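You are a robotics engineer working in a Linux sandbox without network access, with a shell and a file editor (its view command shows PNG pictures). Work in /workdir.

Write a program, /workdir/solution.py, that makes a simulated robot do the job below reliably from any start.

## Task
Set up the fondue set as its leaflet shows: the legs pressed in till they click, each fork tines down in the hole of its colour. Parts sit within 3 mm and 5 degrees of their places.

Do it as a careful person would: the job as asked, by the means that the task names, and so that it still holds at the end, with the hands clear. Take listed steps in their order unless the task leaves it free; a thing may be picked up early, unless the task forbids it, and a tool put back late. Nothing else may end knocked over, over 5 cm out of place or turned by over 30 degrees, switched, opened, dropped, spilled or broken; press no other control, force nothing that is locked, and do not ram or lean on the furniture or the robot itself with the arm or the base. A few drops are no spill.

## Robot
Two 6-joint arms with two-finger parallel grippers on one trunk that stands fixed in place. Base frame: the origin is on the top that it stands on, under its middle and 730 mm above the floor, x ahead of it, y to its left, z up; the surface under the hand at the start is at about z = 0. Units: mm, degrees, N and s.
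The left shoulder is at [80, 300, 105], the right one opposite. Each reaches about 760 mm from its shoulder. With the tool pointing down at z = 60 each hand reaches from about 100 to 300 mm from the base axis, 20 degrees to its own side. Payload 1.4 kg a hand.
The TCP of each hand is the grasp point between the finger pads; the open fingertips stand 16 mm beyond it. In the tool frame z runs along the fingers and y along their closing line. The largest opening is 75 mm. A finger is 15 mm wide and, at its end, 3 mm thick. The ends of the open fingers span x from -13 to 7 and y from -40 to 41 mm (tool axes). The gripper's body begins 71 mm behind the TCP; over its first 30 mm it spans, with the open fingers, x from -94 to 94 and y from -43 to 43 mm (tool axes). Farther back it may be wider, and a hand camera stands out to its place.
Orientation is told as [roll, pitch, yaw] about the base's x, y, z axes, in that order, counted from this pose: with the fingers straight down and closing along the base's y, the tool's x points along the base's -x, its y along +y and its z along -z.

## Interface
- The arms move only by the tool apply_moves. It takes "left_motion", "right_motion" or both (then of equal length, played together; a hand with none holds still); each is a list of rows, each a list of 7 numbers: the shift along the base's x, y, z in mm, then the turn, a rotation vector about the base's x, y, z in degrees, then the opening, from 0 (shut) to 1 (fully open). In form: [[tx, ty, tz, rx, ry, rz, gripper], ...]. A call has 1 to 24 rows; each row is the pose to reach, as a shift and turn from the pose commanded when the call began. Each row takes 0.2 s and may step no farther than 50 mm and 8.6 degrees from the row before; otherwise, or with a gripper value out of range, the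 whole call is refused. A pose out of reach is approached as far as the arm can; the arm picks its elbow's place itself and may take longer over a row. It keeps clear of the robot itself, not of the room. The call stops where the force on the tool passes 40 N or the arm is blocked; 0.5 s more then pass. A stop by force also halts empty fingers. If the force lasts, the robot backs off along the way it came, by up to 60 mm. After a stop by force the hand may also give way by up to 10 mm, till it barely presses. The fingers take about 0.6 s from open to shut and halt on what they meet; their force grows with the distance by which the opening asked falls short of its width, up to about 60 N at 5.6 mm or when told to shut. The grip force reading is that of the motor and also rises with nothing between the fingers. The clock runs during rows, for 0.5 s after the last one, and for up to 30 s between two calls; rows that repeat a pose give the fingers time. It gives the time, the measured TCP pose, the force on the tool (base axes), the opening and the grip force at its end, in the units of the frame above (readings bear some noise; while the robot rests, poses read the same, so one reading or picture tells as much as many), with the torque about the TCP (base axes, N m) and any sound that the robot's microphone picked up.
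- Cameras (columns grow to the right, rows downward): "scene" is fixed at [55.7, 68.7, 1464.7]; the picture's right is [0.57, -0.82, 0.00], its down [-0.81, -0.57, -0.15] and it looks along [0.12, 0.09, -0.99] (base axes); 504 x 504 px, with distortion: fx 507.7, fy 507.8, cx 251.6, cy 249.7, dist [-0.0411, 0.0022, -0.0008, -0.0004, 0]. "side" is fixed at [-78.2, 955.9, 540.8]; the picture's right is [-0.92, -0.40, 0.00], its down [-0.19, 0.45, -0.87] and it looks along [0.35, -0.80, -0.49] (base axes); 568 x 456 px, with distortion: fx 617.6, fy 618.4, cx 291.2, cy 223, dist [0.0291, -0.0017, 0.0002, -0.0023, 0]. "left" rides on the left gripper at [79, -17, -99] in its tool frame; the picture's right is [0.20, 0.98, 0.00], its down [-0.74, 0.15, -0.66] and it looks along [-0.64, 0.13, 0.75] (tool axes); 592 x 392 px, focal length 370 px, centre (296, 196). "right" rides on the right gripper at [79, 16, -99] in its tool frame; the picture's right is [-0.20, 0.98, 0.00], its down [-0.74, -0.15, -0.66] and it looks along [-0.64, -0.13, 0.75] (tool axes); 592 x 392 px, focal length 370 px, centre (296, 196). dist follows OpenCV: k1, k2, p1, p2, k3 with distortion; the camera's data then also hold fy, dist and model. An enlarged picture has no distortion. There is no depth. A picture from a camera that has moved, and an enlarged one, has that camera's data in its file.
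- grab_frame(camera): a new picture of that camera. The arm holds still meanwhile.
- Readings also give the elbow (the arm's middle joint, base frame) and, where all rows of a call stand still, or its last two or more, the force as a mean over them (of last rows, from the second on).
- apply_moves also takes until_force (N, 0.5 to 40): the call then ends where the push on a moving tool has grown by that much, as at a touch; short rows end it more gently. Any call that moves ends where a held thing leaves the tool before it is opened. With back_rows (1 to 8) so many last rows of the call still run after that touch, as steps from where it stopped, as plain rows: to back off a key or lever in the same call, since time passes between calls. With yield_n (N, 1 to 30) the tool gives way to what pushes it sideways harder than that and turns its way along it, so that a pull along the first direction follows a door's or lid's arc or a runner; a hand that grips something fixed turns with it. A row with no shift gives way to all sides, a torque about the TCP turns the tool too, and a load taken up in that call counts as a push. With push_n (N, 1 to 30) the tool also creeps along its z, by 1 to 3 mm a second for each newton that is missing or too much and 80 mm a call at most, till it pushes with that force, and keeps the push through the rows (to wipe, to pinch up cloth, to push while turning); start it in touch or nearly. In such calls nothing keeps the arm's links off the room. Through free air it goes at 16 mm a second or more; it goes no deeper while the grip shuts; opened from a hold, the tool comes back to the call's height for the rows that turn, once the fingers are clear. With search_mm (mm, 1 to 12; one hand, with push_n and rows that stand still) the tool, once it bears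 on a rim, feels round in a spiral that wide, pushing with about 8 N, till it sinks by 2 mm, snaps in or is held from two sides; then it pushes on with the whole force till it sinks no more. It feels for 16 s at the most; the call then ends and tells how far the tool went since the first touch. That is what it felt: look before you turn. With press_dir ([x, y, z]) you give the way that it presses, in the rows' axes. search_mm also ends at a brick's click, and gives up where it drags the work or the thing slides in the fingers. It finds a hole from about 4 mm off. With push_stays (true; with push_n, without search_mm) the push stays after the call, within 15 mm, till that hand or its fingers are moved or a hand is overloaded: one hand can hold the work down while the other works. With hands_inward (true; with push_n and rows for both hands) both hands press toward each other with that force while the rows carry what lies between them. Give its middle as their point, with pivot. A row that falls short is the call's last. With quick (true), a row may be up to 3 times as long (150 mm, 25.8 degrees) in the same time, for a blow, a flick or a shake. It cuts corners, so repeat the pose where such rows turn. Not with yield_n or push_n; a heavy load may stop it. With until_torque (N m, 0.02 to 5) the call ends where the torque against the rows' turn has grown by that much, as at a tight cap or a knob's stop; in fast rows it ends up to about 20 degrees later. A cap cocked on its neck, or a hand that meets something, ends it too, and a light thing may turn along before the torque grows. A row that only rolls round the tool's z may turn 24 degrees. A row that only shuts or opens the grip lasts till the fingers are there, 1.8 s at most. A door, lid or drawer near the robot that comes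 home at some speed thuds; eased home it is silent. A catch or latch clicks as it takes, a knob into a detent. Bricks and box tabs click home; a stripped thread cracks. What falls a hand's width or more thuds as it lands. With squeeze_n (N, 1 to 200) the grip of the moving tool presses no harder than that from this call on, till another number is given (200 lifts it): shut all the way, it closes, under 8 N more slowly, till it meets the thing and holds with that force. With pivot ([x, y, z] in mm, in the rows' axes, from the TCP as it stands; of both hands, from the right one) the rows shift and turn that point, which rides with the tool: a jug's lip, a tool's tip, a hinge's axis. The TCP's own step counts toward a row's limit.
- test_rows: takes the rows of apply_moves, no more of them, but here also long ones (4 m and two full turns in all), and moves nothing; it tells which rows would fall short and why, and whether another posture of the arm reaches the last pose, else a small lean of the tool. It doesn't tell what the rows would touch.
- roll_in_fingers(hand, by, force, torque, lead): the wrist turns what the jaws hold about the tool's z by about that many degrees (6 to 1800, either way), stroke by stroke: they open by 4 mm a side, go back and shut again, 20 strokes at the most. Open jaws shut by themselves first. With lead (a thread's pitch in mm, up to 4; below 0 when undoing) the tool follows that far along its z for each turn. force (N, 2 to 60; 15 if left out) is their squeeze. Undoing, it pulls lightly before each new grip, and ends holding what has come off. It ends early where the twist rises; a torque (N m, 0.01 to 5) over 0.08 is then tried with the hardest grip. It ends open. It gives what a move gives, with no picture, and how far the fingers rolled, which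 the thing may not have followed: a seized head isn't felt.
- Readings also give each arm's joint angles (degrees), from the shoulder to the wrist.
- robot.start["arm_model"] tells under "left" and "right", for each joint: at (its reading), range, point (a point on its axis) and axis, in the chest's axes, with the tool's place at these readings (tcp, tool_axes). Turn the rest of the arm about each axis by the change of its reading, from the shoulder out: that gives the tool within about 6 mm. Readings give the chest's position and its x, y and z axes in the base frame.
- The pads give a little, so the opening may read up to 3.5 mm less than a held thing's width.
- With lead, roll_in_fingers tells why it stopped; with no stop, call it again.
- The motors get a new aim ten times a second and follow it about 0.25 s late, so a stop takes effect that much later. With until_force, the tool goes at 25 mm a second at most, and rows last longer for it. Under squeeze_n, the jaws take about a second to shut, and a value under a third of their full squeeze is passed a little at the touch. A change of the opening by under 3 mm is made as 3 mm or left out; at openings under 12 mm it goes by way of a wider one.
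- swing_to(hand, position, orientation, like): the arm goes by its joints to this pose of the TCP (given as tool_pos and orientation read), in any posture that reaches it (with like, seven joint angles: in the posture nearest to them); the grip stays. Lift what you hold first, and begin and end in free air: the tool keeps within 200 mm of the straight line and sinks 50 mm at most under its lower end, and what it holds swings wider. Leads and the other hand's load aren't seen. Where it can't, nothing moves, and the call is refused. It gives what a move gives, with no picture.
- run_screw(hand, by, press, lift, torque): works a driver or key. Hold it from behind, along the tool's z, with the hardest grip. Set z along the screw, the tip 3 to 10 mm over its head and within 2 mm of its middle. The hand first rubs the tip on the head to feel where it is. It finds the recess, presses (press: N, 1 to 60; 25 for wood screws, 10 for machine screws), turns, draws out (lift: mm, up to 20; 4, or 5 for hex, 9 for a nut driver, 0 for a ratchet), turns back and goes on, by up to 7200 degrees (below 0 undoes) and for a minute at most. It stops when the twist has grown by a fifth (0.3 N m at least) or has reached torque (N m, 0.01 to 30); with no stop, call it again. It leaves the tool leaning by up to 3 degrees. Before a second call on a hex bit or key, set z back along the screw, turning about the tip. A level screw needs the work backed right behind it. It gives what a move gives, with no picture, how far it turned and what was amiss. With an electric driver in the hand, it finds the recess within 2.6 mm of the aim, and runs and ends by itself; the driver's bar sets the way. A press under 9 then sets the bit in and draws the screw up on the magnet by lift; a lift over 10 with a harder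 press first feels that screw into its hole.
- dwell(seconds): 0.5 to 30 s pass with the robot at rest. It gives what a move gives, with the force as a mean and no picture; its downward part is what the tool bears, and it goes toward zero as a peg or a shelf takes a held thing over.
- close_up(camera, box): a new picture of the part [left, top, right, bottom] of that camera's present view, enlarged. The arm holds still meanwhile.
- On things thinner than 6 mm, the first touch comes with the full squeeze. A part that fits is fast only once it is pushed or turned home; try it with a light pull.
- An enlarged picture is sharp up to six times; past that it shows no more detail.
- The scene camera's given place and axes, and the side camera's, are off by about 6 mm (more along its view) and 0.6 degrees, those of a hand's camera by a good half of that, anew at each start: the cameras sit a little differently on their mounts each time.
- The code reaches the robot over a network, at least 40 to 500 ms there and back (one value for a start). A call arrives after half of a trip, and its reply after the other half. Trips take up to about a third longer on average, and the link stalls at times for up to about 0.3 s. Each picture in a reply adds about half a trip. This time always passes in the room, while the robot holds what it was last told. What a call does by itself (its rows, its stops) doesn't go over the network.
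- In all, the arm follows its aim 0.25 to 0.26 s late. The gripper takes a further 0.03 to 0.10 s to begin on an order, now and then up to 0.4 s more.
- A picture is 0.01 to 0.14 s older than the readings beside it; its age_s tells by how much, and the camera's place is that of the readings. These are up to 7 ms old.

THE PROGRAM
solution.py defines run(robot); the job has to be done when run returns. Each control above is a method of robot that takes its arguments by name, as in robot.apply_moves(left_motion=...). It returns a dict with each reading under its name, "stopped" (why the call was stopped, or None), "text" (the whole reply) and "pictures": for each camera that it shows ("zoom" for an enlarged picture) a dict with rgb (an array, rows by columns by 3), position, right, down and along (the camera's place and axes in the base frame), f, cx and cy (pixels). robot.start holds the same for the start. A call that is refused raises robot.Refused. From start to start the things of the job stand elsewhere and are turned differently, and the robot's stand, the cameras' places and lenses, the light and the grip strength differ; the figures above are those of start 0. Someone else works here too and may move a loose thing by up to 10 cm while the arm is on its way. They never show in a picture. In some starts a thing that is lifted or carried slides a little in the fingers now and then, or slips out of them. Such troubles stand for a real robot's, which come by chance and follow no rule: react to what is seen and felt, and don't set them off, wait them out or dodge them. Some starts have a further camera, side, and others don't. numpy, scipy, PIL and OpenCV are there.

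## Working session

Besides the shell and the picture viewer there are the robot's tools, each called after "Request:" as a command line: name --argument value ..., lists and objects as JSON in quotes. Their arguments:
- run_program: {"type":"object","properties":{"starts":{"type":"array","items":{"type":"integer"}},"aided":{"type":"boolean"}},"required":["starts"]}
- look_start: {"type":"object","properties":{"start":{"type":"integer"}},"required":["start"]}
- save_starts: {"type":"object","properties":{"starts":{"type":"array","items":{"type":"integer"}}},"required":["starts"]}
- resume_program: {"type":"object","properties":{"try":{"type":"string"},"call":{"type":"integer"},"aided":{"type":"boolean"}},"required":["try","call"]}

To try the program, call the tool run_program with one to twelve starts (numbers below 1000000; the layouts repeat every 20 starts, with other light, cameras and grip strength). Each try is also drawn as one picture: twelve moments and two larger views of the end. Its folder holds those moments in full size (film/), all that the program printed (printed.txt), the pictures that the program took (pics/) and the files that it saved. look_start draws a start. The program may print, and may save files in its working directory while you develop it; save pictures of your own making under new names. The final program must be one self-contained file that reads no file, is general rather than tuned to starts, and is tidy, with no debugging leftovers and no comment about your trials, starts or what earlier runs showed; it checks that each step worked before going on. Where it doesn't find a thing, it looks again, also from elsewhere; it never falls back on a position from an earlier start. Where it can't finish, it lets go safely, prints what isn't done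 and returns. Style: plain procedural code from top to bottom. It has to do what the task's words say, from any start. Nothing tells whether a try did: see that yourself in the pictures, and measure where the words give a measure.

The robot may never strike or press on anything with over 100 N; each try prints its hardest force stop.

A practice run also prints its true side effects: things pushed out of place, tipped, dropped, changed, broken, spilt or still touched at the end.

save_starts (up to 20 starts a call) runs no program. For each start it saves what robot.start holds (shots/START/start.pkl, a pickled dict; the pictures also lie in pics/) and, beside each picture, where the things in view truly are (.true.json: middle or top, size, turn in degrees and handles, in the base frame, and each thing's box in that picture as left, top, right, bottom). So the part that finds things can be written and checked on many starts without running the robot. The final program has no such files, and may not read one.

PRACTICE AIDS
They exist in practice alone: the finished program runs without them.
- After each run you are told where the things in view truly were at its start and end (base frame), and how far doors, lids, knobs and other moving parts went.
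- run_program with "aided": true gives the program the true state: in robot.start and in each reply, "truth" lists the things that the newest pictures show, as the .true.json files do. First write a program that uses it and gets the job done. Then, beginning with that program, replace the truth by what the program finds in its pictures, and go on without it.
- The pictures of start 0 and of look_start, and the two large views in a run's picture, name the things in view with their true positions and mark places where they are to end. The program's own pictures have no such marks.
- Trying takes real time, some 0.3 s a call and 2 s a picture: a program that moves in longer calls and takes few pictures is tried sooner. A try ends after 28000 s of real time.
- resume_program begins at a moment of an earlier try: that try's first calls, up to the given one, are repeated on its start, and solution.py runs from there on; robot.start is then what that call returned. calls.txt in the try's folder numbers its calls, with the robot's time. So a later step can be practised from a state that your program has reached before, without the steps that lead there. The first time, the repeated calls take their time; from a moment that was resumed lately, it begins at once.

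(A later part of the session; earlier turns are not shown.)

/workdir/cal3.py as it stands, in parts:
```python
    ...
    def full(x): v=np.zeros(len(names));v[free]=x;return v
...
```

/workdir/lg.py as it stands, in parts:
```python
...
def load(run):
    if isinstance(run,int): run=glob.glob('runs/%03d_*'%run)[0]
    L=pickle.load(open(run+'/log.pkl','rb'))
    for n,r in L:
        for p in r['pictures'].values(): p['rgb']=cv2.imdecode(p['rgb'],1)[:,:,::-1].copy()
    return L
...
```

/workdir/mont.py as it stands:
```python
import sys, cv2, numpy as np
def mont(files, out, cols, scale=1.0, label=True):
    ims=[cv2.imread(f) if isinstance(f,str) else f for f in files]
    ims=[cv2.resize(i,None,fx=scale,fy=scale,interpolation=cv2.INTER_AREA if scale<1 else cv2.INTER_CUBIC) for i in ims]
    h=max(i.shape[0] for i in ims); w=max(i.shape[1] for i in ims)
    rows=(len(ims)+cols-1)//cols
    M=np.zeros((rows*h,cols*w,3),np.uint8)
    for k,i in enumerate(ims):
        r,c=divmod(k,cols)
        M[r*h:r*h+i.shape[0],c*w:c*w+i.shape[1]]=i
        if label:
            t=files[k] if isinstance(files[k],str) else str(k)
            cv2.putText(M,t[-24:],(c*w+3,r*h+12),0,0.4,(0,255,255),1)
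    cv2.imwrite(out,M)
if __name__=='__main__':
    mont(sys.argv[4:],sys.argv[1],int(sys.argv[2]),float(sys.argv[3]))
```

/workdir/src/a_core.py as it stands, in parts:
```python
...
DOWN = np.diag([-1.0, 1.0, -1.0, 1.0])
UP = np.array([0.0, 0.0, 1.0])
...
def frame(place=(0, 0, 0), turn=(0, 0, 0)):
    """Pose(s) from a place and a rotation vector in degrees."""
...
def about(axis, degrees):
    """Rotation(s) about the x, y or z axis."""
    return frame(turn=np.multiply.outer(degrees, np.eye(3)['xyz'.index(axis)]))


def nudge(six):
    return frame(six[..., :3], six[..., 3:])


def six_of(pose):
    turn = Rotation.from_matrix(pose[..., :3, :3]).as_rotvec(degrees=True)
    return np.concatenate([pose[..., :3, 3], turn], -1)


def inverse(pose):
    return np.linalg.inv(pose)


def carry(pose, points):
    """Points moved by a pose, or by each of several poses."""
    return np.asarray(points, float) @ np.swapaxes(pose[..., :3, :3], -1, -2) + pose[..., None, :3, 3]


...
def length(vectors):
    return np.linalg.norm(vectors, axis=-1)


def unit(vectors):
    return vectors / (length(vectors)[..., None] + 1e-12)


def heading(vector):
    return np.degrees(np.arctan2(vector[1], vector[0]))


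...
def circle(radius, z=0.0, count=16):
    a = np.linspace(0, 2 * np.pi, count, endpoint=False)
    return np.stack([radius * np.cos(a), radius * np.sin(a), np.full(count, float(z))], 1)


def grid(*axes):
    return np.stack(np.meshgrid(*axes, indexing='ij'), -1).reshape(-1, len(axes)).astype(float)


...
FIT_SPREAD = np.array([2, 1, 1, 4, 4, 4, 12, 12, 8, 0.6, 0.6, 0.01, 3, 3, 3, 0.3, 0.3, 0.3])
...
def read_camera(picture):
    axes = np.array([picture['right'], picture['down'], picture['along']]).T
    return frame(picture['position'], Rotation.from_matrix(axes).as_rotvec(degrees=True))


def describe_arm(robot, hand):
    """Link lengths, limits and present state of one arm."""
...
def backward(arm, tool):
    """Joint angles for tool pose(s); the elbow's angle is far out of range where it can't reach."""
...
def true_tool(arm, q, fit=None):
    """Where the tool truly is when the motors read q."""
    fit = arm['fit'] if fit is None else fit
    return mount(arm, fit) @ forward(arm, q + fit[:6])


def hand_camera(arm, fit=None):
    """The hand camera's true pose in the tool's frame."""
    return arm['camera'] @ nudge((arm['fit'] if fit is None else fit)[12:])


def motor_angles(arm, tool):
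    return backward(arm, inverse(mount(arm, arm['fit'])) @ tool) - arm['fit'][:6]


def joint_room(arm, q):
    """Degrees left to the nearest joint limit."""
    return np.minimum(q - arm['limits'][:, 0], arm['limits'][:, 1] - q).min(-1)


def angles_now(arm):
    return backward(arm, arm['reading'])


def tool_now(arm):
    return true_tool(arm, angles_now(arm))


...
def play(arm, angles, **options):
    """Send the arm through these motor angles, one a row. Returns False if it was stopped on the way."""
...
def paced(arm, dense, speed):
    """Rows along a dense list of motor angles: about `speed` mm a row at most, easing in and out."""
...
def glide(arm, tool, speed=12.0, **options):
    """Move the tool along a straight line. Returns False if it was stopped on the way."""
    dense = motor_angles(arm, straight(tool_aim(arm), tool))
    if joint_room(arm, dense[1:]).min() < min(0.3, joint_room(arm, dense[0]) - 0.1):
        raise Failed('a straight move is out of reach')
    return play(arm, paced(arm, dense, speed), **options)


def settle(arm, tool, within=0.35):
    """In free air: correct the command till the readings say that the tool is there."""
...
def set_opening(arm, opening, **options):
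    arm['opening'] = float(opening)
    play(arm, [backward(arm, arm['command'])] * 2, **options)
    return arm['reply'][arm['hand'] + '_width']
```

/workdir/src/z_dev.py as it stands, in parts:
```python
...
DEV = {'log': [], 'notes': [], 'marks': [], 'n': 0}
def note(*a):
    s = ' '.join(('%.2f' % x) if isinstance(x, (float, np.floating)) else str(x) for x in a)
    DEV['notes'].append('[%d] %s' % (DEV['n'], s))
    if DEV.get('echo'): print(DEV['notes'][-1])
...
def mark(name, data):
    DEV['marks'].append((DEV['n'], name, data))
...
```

```bash
cd /workdir; cat > src/b_vision.py <<'E'


# ------------------------------------------------------------------ pictures

def make_view(picture, pose, hidden=()):
    """A picture with its camera's true pose; `hidden` lists convex things in front, as points."""
    view = {'rgb': cv2.GaussianBlur(picture['rgb'].astype(np.float32), (0, 0), 0.7), 'pose': pose, 'slopes': {},
            'f': np.array([picture['f'], picture.get('fy', picture['f'])]),
            'centre': np.array([picture['cx'], picture['cy']]), 'dist': picture.get('dist'),
            'clear': np.ones(picture['rgb'].shape[:2], np.uint8)}
    view['clear'][:3] = view['clear'][-3:] = view['clear'][:, :3] = view['clear'][:, -3:] = 0
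    return hiding(view, hidden)


def hiding(view, things):
    clear = view['clear'].copy()
    for points in things:
        local = carry(inverse(view['pose']), points)
        local = local[local[:, 2] > 15]
        if len(local) > 2:
            cv2.fillConvexPoly(clear, cv2.convexHull(np.clip(to_pixels(view, local), -20000, 20000).astype(np.int32)), 0)
    return dict(view, clear=clear)


def to_pixels(view, local):
    flat = local[..., :2] / np.maximum(local[..., 2:], 1)
    if view['dist'] is not None:
        k1, k2, p1, p2, k3 = view['dist']
        x, y, r2 = flat[..., 0], flat[..., 1], np.minimum((flat ** 2).sum(-1), 2)
        flat = flat * (1 + k1 * r2 + k2 * r2 ** 2 + k3 * r2 ** 3)[..., None] + np.stack(
            [2 * p1 * x * y + p2 * (r2 + 2 * x * x), p1 * (r2 + 2 * y * y) + 2 * p2 * x * y], -1)
    return view['centre'] + view['f'] * flat


def project(view, points, pose=np.eye(4)):
    return to_pixels(view, carry(inverse(view['pose']) @ pose, points))


def pick_pixels(image, pixels):
    x = np.clip(np.rint(pixels[..., 0]), 0, image.shape[1] - 1).astype(int)
    y = np.clip(np.rint(pixels[..., 1]), 0, image.shape[0] - 1).astype(int)
    return image[y, x]


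def pixels_per_mm(view, place):
    return view['f'][0] / max(length(place - view['pose'][:3, 3]), 1)


# An outline is a table with a row for each edge point: place, tangent, outward direction, and the
# colour by which its inside exceeds its outside (ANY: just some change of colour).
ANY, LIGHT, DARK = np.zeros(3), np.ones(3) / 3 ** 0.5, -np.ones(3) / 3 ** 0.5
BLUE, GREEN, YELLOW, RED = unit(np.array([[-1, 0, 1], [-1, 1, 0], [0.4, 0.6, -1], [1, -1, 0]], float))


def round_edge(radius, z, tint, count=40, at=(0, 0), inward=False):
    out = circle(1, 0, count)
    return np.c_[out * radius + [*at, z], np.cross(UP, out), -out if inward else out, np.tile(tint, (count, 1))]


def straight_edge(a, b, out, tint, count=12):
    a, b = np.array(a, float), np.array(b, float)
    return np.c_[np.linspace(a, b, count), np.tile([*unit(b - a), *out, *tint], (count, 1))]


def half(edge, eye, near):
    """The part of a round edge that faces the eye, or that faces away."""
    facing = (edge[:, 6:9] * unit((eye - edge[:, :3]) * [1, 1, 0])).sum(1)
    return edge[facing > 0.1] if near else edge[facing < -0.1]


def flanks(radius, low, high, eye, tint, count=8):
    """The two sides of an upright cylinder as the eye sees them."""
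    if length(eye[:2]) < radius * 1.5:
        return np.zeros((0, 12))
    spread = np.degrees(np.arccos(radius / length(eye[:2])))
    outs = about('z', heading(eye) + np.array([spread, -spread]))[:, :3, 0]
    return np.vstack([straight_edge(out * radius + UP * low, out * radius + UP * high, out, tint, count) for out in outs])


def outline_in(view, shape, pose):
    """The visible rows of a shape's outline, with their pixels and outward normals in the picture."""
    edges = shape(carry(inverse(pose), [view['pose'][:3, 3]])[0])
    pixels = project(view, edges[:, :3], pose)
    along, out = (project(view, edges[:, :3] + 0.1 * edges[:, k:k + 3], pose) - pixels for k in (3, 6))
    normals = unit(along[:, ::-1] * [1, -1])
    normals *= np.where((normals * out).sum(1) < 0, -1, 1)[:, None]
    return edges, pixels, normals


def best_match(view, shape, poses, step):
    """How well the outline matches the picture's edges (0 to 1) at each of some poses about `step` mm apart."""
    middle = poses[len(poses) // 2]
    blur = max(round(0.6 * step * pixels_per_mm(view, middle[:3, 3]) * 2) / 2, 0.5)
    if blur not in view['slopes']:
        soft = cv2.GaussianBlur(np.log(view['rgb'] + 25), (0, 0), blur)
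        slopes = -np.stack(np.gradient(soft, axis=(1, 0)), -1) * (blur + 0.7)
        view['slopes'][blur] = slopes / (np.sqrt((slopes ** 2).sum((2, 3), keepdims=True)) + 0.035)
    edges = shape(carry(inverse(middle), [view['pose'][:3, 3]])[0])
    plain, scores = length(edges[:, 9:]) == 0, []
    for part in np.array_split(poses, len(poses) // 1500 + 1):
        pixels = project(view, edges[:, :3], part)
        along, out = (project(view, edges[:, :3] + 0.1 * edges[:, k:k + 3], part) - pixels for k in (3, 6))
        along = unit(along).astype(np.float32)
        normals = along[..., ::-1] * np.float32([1, -1])
        normals *= np.sign((normals * out).sum(-1))[..., None]
        slopes = pick_pixels(view['slopes'][blur], pixels)
        across, lengthwise = (np.einsum('pnck,pnk->pnc', slopes, v) for v in (normals, along))
        fits = np.where(plain, length(across), (across * edges[:, 9:]).sum(-1) * 1.2) - length(lengthwise)
        seen = pick_pixels(view['clear'], pixels)
        scores.append((np.maximum(fits, -0.2) * seen).sum(1) / np.maximum(seen.sum(1), 0.7 * len(edges)))
    return np.concatenate(scores)


def nearest_edges(view, edges, pixels, normals, reach):
    """For each outline point the offset to the best edge along its normal, and whether there is one."""
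    steps = np.arange(-reach - 1.5, reach + 1.51, 0.5)
    spots = pixels[:, None] + normals[:, None] * steps[:, None]
    colours = np.stack([map_coordinates(view['rgb'][..., c], [spots[..., 1], spots[..., 0]], order=1, mode='nearest')
                        for c in range(3)], -1)
    change, tints = colours[:, :-2] - colours[:, 2:], edges[:, None, 9:]
    strength = np.where(length(tints) == 0, length(change), (change * tints).sum(-1))
    before, here, after, steps = strength[:, :-2], strength[:, 1:-1], strength[:, 2:], steps[2:-2]
    peaks = (here >= before) & (here > after) & (here > 4)
    best = np.argmax(peaks * np.sqrt(np.abs(here)) * np.exp(-(steps / reach) ** 2), 1)
    before, here, after, found = (v[np.arange(len(edges)), best] for v in (before, here, after, peaks))
    return steps[best] + 0.25 * np.clip((before - after) / (before - 2 * here + after - 1e-9), -1, 1), found


def fit_outline(views, shape, guess, spread, reach=3.0, start=None):
    """Fit a shape's outline to the edges in some views.

    `spread` is how far the pose may be from `guess` (mm and degrees in its own axes), `reach` how far
    off the outline may be at first (mm). Returns the pose, the share of visible points that lie on an
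    edge, and how well the pictures fix each of the six numbers, as an information matrix."""
    spread = np.maximum(np.array(spread, float), 1e-3)
    six = np.zeros(6) if start is None else six_of(inverse(guess) @ start)
    trials = np.vstack([np.zeros(6), np.eye(6) * 0.02])
    for share in (1, 0.7, 0.5, 0.35, 0.25, 0.18, 0.1):
        rows, gaps, scales, visible = [], [], [], 0
        for view in views:
            pose = guess @ nudge(six)
            edges, pixels, normals = outline_in(view, shape, pose)
            seen = pick_pixels(view['clear'], pixels) > 0
            edges, pixels, normals, visible = edges[seen], pixels[seen], normals[seen], visible + seen.sum()
            scale = pixels_per_mm(view, pose[:3, 3])
            span = round(max(reach * share * scale, 1.5) * 2) / 2
            offsets, found = nearest_edges(view, edges, pixels, normals, span)
            moved = project(view, edges[found, :3], guess @ nudge(six + trials))
            rows.append(((moved[1:] - moved[0]) * normals[found]).sum(-1).T / 0.02)
            gaps.append(offsets[found])
            scales.append(np.full(found.sum(), max(span / 4, 0.12 * scale)))
        scales = np.concatenate(scales)
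        rows, gaps, step = np.vstack(rows) / scales[:, None], np.concatenate(gaps) / scales, np.zeros(6)
        for width in (3, 2, 1.5, 1, 1, 1):
            weights = 0.3 / (1 + ((gaps - rows @ step) / width) ** 2) ** 2
            information = rows.T @ (rows * weights[:, None])
            step = np.linalg.solve(information + np.diag(spread ** -2), rows.T @ (weights * gaps) - six / spread ** 2)
        six = six + step
    quality = (np.abs(gaps - rows @ step) < 1.7).sum() / max(visible, 25)
    mark('fit', [(v.get('id'), outline_in(v, shape, guess @ nudge(six))[1], pick_pixels(v['clear'], outline_in(v, shape, guess @ nudge(six))[1]), outline_in(v, shape, guess)[1], shape.__name__, quality) for v in views])  # dbg
    return guess @ nudge(six), quality, information


def take_picture(robot, camera, box=None):
    if box is None:
        return robot.grab_frame(camera=camera)['pictures'][camera]
    return robot.close_up(camera=camera, box=[int(v) for v in box])['pictures']['zoom']


def zoom_box(robot, camera, pose, points):
    """The part of a camera's picture that holds these points, or None if that is nearly all of it."""
    picture = robot.start['pictures'][camera]
    size = np.array(picture['rgb'].shape[1::-1])
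    pixels = np.clip(project(make_view(picture, pose), points), 0, size)
    share = max((np.ptp(pixels, axis=0) / size).max(), 1 / 6)
    if share > 0.85:
        return None
    corner = np.clip((pixels.min(0) + pixels.max(0) - share * size) / 2, 0, size * (1 - share))
    return [*corner, *(corner + share * size)]


def hand_view(arm, points=None):
    """A picture from the hand's camera, enlarged round `points` if they are given."""
    robot, hand = arm['robot'], arm['hand']
    box = None if points is None else zoom_box(robot, hand, tool_now(arm) @ hand_camera(arm), points)
    picture = take_picture(robot, hand, box)
    arm['reading'] = read_camera(picture) @ inverse(arm['camera'])
    tool = tool_now(arm)
    view = make_view(picture, tool @ hand_camera(arm), [carry(tool, part) for part in finger_hulls(arm)])
    view['id'] = DEV['n']  # dbg
    return dict(view, tool=tool, angles=angles_now(arm))
E
cat > e1.py <<'E'

def finger_hulls(arm):
    w = arm['reply'][arm['hand'] + '_width'] / 2
    return [np.array([[x, s * (w + y), z] for x, y, z in ((8, -1, 17), (-5, -1, 17), (8, 4, 17), (-5, 4, 17), (9, -1, -60), (9, 24, -60), (-45, -1, -60), (-45, 24, -60))]) for s in (1, -1)]
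SOCKETS = circle(58, 41.3, 3)
HOLES = np.array([[x, -117, 80] for x in (-54, -18, 18, 54)], float)
def base_shape(eye):
    return np.vstack([round_edge(31.67, 34.4, LIGHT, 50)] + [round_edge(12.63, 41.3, LIGHT, 24, s[:2]) for s in SOCKETS] + [round_edge(12.33, 80, t, 24, h[:2]) for h, t in zip(HOLES, (BLUE, GREEN, YELLOW, RED))])
def tilt(yaw, pitch=0, roll=0): return about('z', yaw) @ about('y', -pitch) @ about('x', roll) @ DOWN
def jmove(arm, tool):
    q = motor_angles(arm, tool); assert joint_room(arm, q) > 0, q
    play(arm, paced(arm, np.linspace(backward(arm, arm['command']), q, 40), 35)); settle(arm, tool, 0.6)
def calibrate(arm, base):
    sights = []
    for k, (yaw, pitch, roll, dist) in enumerate([(0, 5, 0, 240), (50, 10, 0, 250), (100, 10, 0, 230), (-50, 10, 0, 250), (-100, 10, 0, 230), (0, 25, 0, 300), (0, 8, -25, 230), (0, 20, 15, 230), (0, 0, 0, 190)]):
        for extra_pitch in (0, 5, 10, 15, 20, 25):
            R = about('z', heading(base[:3, 3] - arm['foot'])) @ about('y', -pitch - extra_pitch) @ about('x', roll) @ about('z', yaw) @ DOWN
            C = R @ hand_camera(arm); d = C[:3, :3] @ unit(np.array([0, -0.2, 1]))
            tool = frame(base[:3, 3] + [0, -35, 45] - d * dist - C[:3, 3]) @ R
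            tool[2, 3] = max(tool[2, 3], 125)
            if joint_room(arm, motor_angles(arm, tool)) > 3: break
        else: continue
        jmove(arm, tool); view = hand_view(arm); guess = base
        if k < 3:
            c = view['pose'] @ frame(turn=grid(np.arange(-9, 9.1, .6), np.arange(-9, 9.1, .6), np.arange(-8, 8.1, 2))) @ inverse(view['pose']) @ base
            guess = c[best_match(view, base_shape, c, 2.5).argmax()]
        pose, quality, info = fit_outline([view], base_shape, guess, [10] * 3 + [4] * 3, 5)
        pose, quality, info = fit_outline([view], base_shape, pose, [10] * 3 + [4] * 3, 2)
        note('cal', k, quality, six_of(inverse(base) @ pose))
        sights.append((view['angles'], inverse(view['pose']) @ pose, np.linalg.cholesky(np.linalg.inv(np.linalg.inv(info) + np.diag([.4, .4, .3, .1, .1, .1]) ** 2)).T))
        def misses(fit):
            return np.array([w @ six_of(inverse(base) @ true_tool(arm, q, fit) @ hand_camera(arm, fit) @ seen) for q, seen, w in sights])
        arm['fit'] = least_squares(lambda f: np.r_[misses(f).ravel(), f / FIT_SPREAD], arm['fit']).x
    note('fit', arm['fit'], misses(arm['fit']).std(0))
def side_zoom(robot, cam, place, size):
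    take_picture(robot, cam, zoom_box(robot, cam, read_camera(robot.start['pictures'][cam]), grid([-size, size], [-size, size], [-size, size]) + place))
def truth(name): return [t for t in DEV.get('truth', []) if t['name'] == name]
def run(robot):
    th = {t['name']: t for t in robot.start['truth']}
    base = frame(np.array([434 - 4, 190 + 22, 0.]))
    arm = describe_arm(robot, 'left'); other = describe_arm(robot, 'right')
    arm['camera'][:3, 3] = [79, -16.4, -100.3]
    for i in range(6):
        r = robot.dwell(seconds=0.5); note('dwell', r['left_tool_pos'], r['left_orientation'], r['left_contact_force'])
    glide(arm, frame([200, 480, 190]) @ tilt(0, 15), 25)
    calibrate(arm, base)
    for i in range(6):
        r = robot.dwell(seconds=0.5); note('dwell', r['left_tool_pos'], r['left_orientation'], r['left_contact_force'])
    mark('fit_arm', arm['fit'])
    side_zoom(robot, 'side', [434, 190, 40], 70)
    for yaw, op in ((20, 75), (-70, 75), (-70, 20)):
        jmove(arm, frame([330, 330, 150]) @ tilt(yaw, 5)); set_opening(arm, op)
        side_zoom(robot, 'side', tool_now(arm)[:3, 3] + [0, 0, 50], 65); mark('tool', tool_now(arm)); hand_view(arm)
    set_opening(arm, 75)
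    jmove(arm, frame([415, 150, 130]) @ tilt(0, 10))
    v = hand_view(arm); hand_view(arm, grid([-45, 45], [-60, 60], [0]) + [572, 130, 30])
    hand_view(arm, grid([-25, 25], [-45, 45], [0]) + [572, 205, 30])
    jmove(arm, frame([440, 200, 180]) @ tilt(0, 20))
    hand_view(arm, grid([-25, 25], [-45, 45], [0]) + [615, 230, 110])
    hand_view(arm, grid([-25, 25], [-45, 45], [0]) + [615, 140, 110])
    # ring
    R = tilt(-40, 30); ring = np.array([475, -55, 18.]); p = ring + R[:3, 1] * 49 + [0, 0, 11]
    jmove(arm, frame(p + [0, 0, 110]) @ R); hand_view(arm, circle(60, 20) + ring * [1, 1, 0])
    jmove(arm, frame([350, 15, 140]) @ tilt(-20, 5)); hand_view(arm, grid([350, 405], [-5, 35], [27]))
    hand_view(arm)
E
cat src/a_core.py src/b_vision.py e1.py src/z_dev.py > solution.py; python3 -c "import ast;ast.parse(open('solution.py').read())"
```

```text
(no output)
```

Request:
run_program --starts '[7]' --aided true

```text
start 7: the program ran to its end; ended at 102 s after 86 calls; force stops 0; side effects: none; picture: runs/006_start7/film.png
truly, at the start (base frame, mm): burner cup middle [152.0, 44.0, 14.0], turned -6.0 degrees; fuel tin middle [278.0, 268.0, 25.0], turned -120.0 degrees; burner lid middle [287.0, 164.0, 25.0], turned 60.0 degrees; pot ring middle [475.0, -55.0, 16.0], turned -90.0 degrees; fondue pot middle [416.0, 447.0, 41.0], turned -157.0 degrees; fondue fork middle [311.0, -69.0, 27.0], turned -90.0 degrees; fondue fork middle [311.0, 15.0, 27.0], turned -90.0 degrees; fondue fork middle [311.0, -111.0, 27.0], turned -90.0 degrees; fondue fork middle [311.0, -27.0, 27.0], turned -90.0 degrees; stand leg middle [235.0, 480.0, 60.0], turned -90.0 degrees; stand leg middle [235.0, 430.0, 60.0], turned -90.0 degrees; stand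 leg middle [235.0, 380.0, 60.0], turned -90.0 degrees; teal t-shirt middle [388.0, -261.0, 32.0], its own corners (two of the hem, then the upper outer ends) [[309.0, -265.0, 1.0], [381.0, -257.0, 1.0], [437.0, -359.0, 1.0], [333.0, -184.0, 1.0]], the middle of its top edge [472.0, -283.0, 5.0], 20% lying open; red napkin middle [365.0, 698.0, 17.0], its own corners [[344.0, 802.0, 1.0], [272.0, 685.0, 5.0], [356.0, 554.0, 26.0], [467.0, 754.0, 1.0]], 35% lying open; lid middle [665.0, -230.0, 167.0], turned -90.0 degrees; lid middle [665.0, -380.0, 167.0], turned -90.0 degrees
truly, at the end (base frame, mm): burner cup middle [152.0, 44.0, 14.0], turned -6.0 degrees; fuel tin middle [278.0, 268.0, 25.0], turned -120.0 degrees; burner lid middle [287.0, 164.0, 25.0], turned 60.0 degrees; pot ring middle [475.0, -55.0, 16.0], turned -90.0 degrees; fondue pot middle [416.0, 447.0, 41.0], turned -157.0 degrees; fondue fork middle [311.0, -69.0, 27.0], turned -90.0 degrees; fondue fork middle [311.0, 15.0, 27.0], turned -90.0 degrees; fondue fork middle [311.0, -111.0, 27.0], turned -90.0 degrees; fondue fork middle [311.0, -27.0, 27.0], turned -90.0 degrees; stand leg middle [235.0, 480.0, 60.0], turned -90.0 degrees; stand leg middle [235.0, 430.0, 60.0], turned -90.0 degrees; stand leg middle [235.0, 380.0, 60.0], turned -90.0 degrees; teal t-shirt middle [388.0, -261.0, 32.0], its own corners (two of the hem, then the upper outer ends) [[309.0, -265.0, 1.0], [381.0, -257.0, 1.0], [437.0, -359.0, 1.0], [333.0, -184.0, 1.0]], the middle of its top edge [472.0, -283.0, 5.0], 20% lying open; fondue base middle [434.0, 190.0, 45.0], turned -90.0 degrees; grey work board middle [370.0, 190.0, 16.0], turned -90.0 degrees; fondue set leaflet middle [645.0, 190.0, 133.0], turned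 -90.0 degrees
Traceback (most recent call last):
  File "solution.py", line 545, in run
    _run(Spy(robot))
    ~~~~^^^^^^^^^^^^
  File "solution.py", line 508, in run
    jmove(arm, frame(p + [0, 0, 110]) @ R); hand_view(arm, circle(60, 20) + ring * [1, 1, 0])
    ~~~~~^^^^^^^^^^^^^^^^^^^^^^^^^^^^^^^^^
  File "solution.py", line 456, in jmove
    q = motor_angles(arm, tool); assert joint_room(arm, q) > 0, q
                                        ^^^^^^^^^^^^^^^^^^^^^^
AssertionError: [ 33.13  59.72 -90.01 182.72  84.25  -1.9 ]
```

```bash
cd /workdir; R=$(ls -d runs/* | tail -1); echo $R; grep -v play $R/notes.txt | cut -c1-250; grep play $R/notes.txt | head -24 | cut -c1-200
```

```text
runs/006_start7
[1] dwell [184.3, 529.7, 131.9] [0.5, 0.2, 0.3] [-0.5, 0.1, -0.9]
[2] dwell [184.3, 529.7, 131.9] [0.5, 0.2, 0.3] [-0.1, -0.4, -1.0]
[3] dwell [184.3, 529.7, 131.9] [0.5, 0.2, 0.3] [-0.2, -0.7, 0.1]
[4] dwell [184.3, 529.7, 131.9] [0.5, 0.2, 0.3] [0.1, 0.6, 0.6]
[5] dwell [184.3, 529.7, 131.9] [0.5, 0.2, 0.3] [-0.2, 0.4, -0.2]
[6] dwell [184.3, 529.7, 131.9] [0.5, 0.2, 0.3] [-0.5, -0.2, -0.9]
[11] cal 0 0.97 [-11.52   2.4   -5.46  -1.82   3.04   3.75]
[17] cal 1 0.97 [ 0.25  1.4  -0.33 -0.14  0.36  0.24]
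[22] cal 2 0.97 [ 0.58 -2.42  0.69 -0.16 -0.15 -0.04]
[25] cal 3 1.00 [ 0.25 -0.57 -0.12  0.18 -0.32 -0.  ]
[30] cal 4 0.98 [ 0.35  1.06 -0.5  -0.15  0.17 -0.01]
[36] cal 5 0.93 [ 0.8   0.15 -0.17 -0.19  0.09 -0.03]
[40] cal 6 0.99 [-0.21  0.82  0.77  0.09 -0.05  0.33]
[43] cal 7 0.91 [ 0.13 -0.7   0.41 -0.11 -0.07 -0.18]
[49] cal 8 0.98 [-0.05  0.82  0.08 -0.02  0.    0.1 ]
[49] fit [  0.36  -0.13   0.01  -2.21   2.66  -3.83 -10.18 -10.27   1.62  -0.11   0.16  -0.     0.62  -0.03  -1.34  -0.08  -0.19  -0.16] [0.53 1.26 0.56 0.58 0.57 0.91]
[50] dwell [411.8, 183.7, 125.8] [-2.6, -2.8, -9.6] [-3.0, 1.0, -1.4]
[51] dwell [411.8, 183.7, 125.8] [-2.6, -2.8, -9.6] [-2.4, 0.5, -0.1]
[52] dwell [411.8, 183.7, 125.8] [-2.6, -2.9, -9.6] [-3.1, 1.2, -1.1]
[53] dwell [411.8, 183.7, 125.8] [-2.6, -2.9, -9.6] [-1.9, 0.0, -0.4]
[54] dwell [411.9, 183.7, 125.8] [-2.6, -2.9, -9.6] [-1.7, 0.5, -0.6]
[55] dwell [411.9, 183.7, 125.8] [-2.6, -2.9, -9.6] [-2.5, 0.1, -1.0]
[86] Traceback (most recent call last):
  File "solution.py", line 545, in run
    _run(Spy(robot))
    ~~~~^^^^^^^^^^^^
  File "solution.py", line 508, in run
    jmove(arm, frame(p + [0, 0, 110]) @ R); hand_view(arm, circle(60, 20) + ring * [1, 1, 0])
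    ~~~~~^^^^^^^^^^^^^^^^^^^^^^^^^^^^^^^^^
  File "solution.py", line 456, in jmove
    q = motor_angles(arm, tool); assert joint_room(arm, q) > 0, q
                                        ^^^^^^^^^^^^^^^^^^^^^^
AssertionError: [ 33.13  59.72 -90.01 182.72  84.25  -1.9 ]

[7] play left 5 8.30 at [200.3 480.1 189.2] lag [ 0.3  0.1 -0.8] F [-0.9, 1.5, -2.6] w 75.00 0.00  
[8] play left 14 11.70 at [382.7 180.2 150.9] lag [-0.17 -0.1   1.33] F [-6.3, 2.0, -3.4] w 75.00 0.10  
[9] play left 2 12.70 at [382.6 180.3 148.4] lag [-0.27 -0.   -1.17] F [3.2, -1.5, 2.0] w 75.00 0.00  
[10] play left 2 13.70 at [383.2 180.5 149.9] lag [0.33 0.2  0.33] F [-1.8, 1.8, -1.6] w 75.00 0.00  
[12] play left 11 17.80 at [382.41 150.6  156.05] lag [ 0.43  0.84 -0.56] F [2.4, -1.1, 1.8] w 75.00 0.10  
[13] play left 2 18.80 at [382.66 149.6  155.95] lag [ 0.73 -0.16 -0.56] F [-2.2, 0.4, -1.8] w 75.00 0.10  
[14] play left 2 19.90 at [381.37 149.11 156.58] lag [-0.57 -0.66  0.04] F [3.5, -1.1, 1.5] w 75.00 0.10  
[15] play left 2 20.90 at [381.46 150.16 157.7 ] lag [-0.47  0.34  1.24] F [-3.1, 0.4, -1.1] w 75.00 0.10  
[16] play left 2 21.90 at [382.66 150.03 156.31] lag [ 0.73  0.24 -0.16] F [-2.2, 1.0, -1.1] w 75.00 0.10  
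[18] play left 10 25.70 at [418.33 149.41 144.51] lag [-0.02 -0.39 -0.48] F [1.8, -0.4, 0.8] w 75.00 0.00  
[19] play left 2 26.80 at [418.53 149.92 144.41] lag [ 0.18  0.11 -0.58] F [0.3, 0.2, 1.0] w 75.00 0.00  
[20] play left 2 27.80 at [418.4  150.45 145.16] lag [0.08 0.61 0.22] F [1.7, -0.8, -0.2] w 75.00 0.10  
[21] play left 2 28.80 at [418.33 149.92 145.02] lag [-0.02  0.11  0.02] F [4.0, -1.7, 2.1] w 75.00 0.10  
[23] play left 24 35.50 at [375.12 208.76 151.11] lag [0.07 0.15 0.53] F [-1.2, 0.5, -2.7] w 75.00 0.00  
[24] play left 4 36.90 at [384.58 214.86 154.47] lag [-0.16 -0.26  0.19] F [5.3, -1.6, 2.3] w 75.00 0.10  
[26] play left 10 39.90 at [420.18 211.69 143.  ] lag [ 0.04 -0.8   0.85] F [3.1, 0.6, 2.3] w 75.00 0.10  
[27] play left 2 40.90 at [419.76 212.73 141.32] lag [-0.36  0.2  -0.85] F [2.6, -1.5, 1.0] w 75.00 0.00  
[28] play left 2 42.00 at [420.55 212.42 142.66] lag [ 0.44 -0.1   0.45] F [-1.2, 0.9, -2.2] w 75.00 0.10  
[29] play left 2 43.00 at [420.45 212.63 142.25] lag [0.34 0.1  0.05] F [2.4, -0.8, -0.3] w 75.00 0.10  
[31] play left 19 47.80 at [302.17 193.82 162.21] lag [-0.62  0.11 -0.15] F [2.3, -0.6, 1.6] w 75.00 0.00  
[32] play left 2 48.80 at [303.23 192.89 162.95] lag [ 0.48 -0.79  0.55] F [-1.4, 1.9, -1.4] w 75.00 0.10  
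[33] play left 2 49.80 at [303.52 194.35 162.85] lag [0.78 0.61 0.45] F [3.0, -1.4, 2.3] w 75.00 0.10  
[34] play left 2 50.80 at [303.14 194.55 161.93] lag [ 0.38  0.81 -0.45] F [0.0, -1.0, 1.5] w 75.00 0.10  
[35] play left 2 51.90 at [302.75 193.61 162.03] lag [-0.02 -0.09 -0.35] F [0.9, -1.0, 1.8] w 75.00 0.00  
```

```bash
cd /workdir; cat > rl.py <<'E'
import pickle,cv2,glob,numpy as np,sys
from mont import mont
exec(open('src/a_core.py').read());exec(open('src/b_vision.py').read())
np.set_printoptions(precision=2,suppress=True,linewidth=200)
DEV={'n':0}
def mark(*a):pass
def note(*a):pass
def rundir(r):
    if isinstance(r,str) and r.startswith('runs'): return r
    r=str(r).split('_');return sorted(glob.glob('runs/%03d_start%s'%(int(r[0]),r[1] if len(r)>1 else '*')))[0]
class Run:
    def __init__(s,r):
        s.d=rundir(r);s.log=pickle.load(open(s.d+'/log.pkl','rb'));s.marks=pickle.load(open(s.d+'/marks.pkl','rb'))
    def pic(s,n,cam=None):
        P=s.log[n][1]['pictures'];p=dict(P[cam] if cam else list(P.values())[0]);p['rgb']=cv2.imdecode(p['rgb'],1)[:,:,::-1].copy();return p
    def im(s,n): return s.pic(n)['rgb'][:,:,::-1].copy()
    def ids(s): return [(i,r['kw'].get('camera')) for i,(n,r) in enumerate(s.log) if i and r['pictures']]
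def dots(im,uv,col=(0,255,255),s=1,r=1.0):
    for u in np.reshape(uv,(-1,2)):
        if np.all(np.abs(u)<5000): cv2.circle(im,(int(round(((u[0]+.5)*s-.5)*16)),int(round(((u[1]+.5)*s-.5)*16))),int(16*r),col,-1,cv2.LINE_AA,4)
E
python3 - <<'E'
from rl import *
exec(open('e1.py').read().split('def tilt')[0])
R=Run(6);ids=R.ids();print(ids)
side=[i for i,c in ids if c=='side'];base=frame([430,212,0.])
p=R.pic(side[0]);v=make_view(p,read_camera(p));c=frame(grid(np.arange(-20,21,2),np.arange(-20,21,2),[0]))@base
pose,q,_=fit_outline([v],base_shape,c[best_match(v,base_shape,c,2).argmax()],[10,10,10,.5,.5,.5]);C=base@inverse(pose)@v['pose'];print(q)
tools=[d for n,k,d in R.marks if k=='tool'];ims=[]
for i,t,k in zip(side[1:],tools,range(3)):
    p=R.pic(i);v=make_view(p,C);im=np.clip(cv2.resize(R.im(i),None,fx=1.6,fy=1.6,interpolation=cv2.INTER_CUBIC)*1.7,0,255).astype(np.uint8)
    g=grid(np.arange(-100,21,10),[37.5],np.arange(-110,21,10)) if k==0 else grid([8],np.arange(-80,81,10),np.arange(-110,21,10))
    dots(im,project(v,g,t),s=1.6,r=1.3);dots(im,project(v,[[0,37.5,0]] if k==0 else [[8,0,0]],t),(0,0,255),s=1.6,r=3);ims.append(im);print(carry(inverse(t),[C[:3,3]]))
mont(ims,'v/a.png',2)
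mont([R.im(i) for i,c in ids[-4:]],'v/b.png',2,1.4)
E
```

```text
[(11, 'left'), (17, 'left'), (22, 'left'), (25, 'left'), (30, 'left'), (36, 'left'), (40, 'left'), (43, 'left'), (49, 'left'), (56, 'side'), (61, 'side'), (62, 'left'), (65, 'side'), (66, 'left'), (69, 'side'), (70, 'left'), (77, 'left'), (78, 'left'), (79, 'left'), (85, 'left'), (86, 'left')]
0.8990825688073395
[[-470.05  447.06 -191.26]]
[[ 422.39  454.79 -268.03]]
[[ 424.52  453.06 -268.54]]
```

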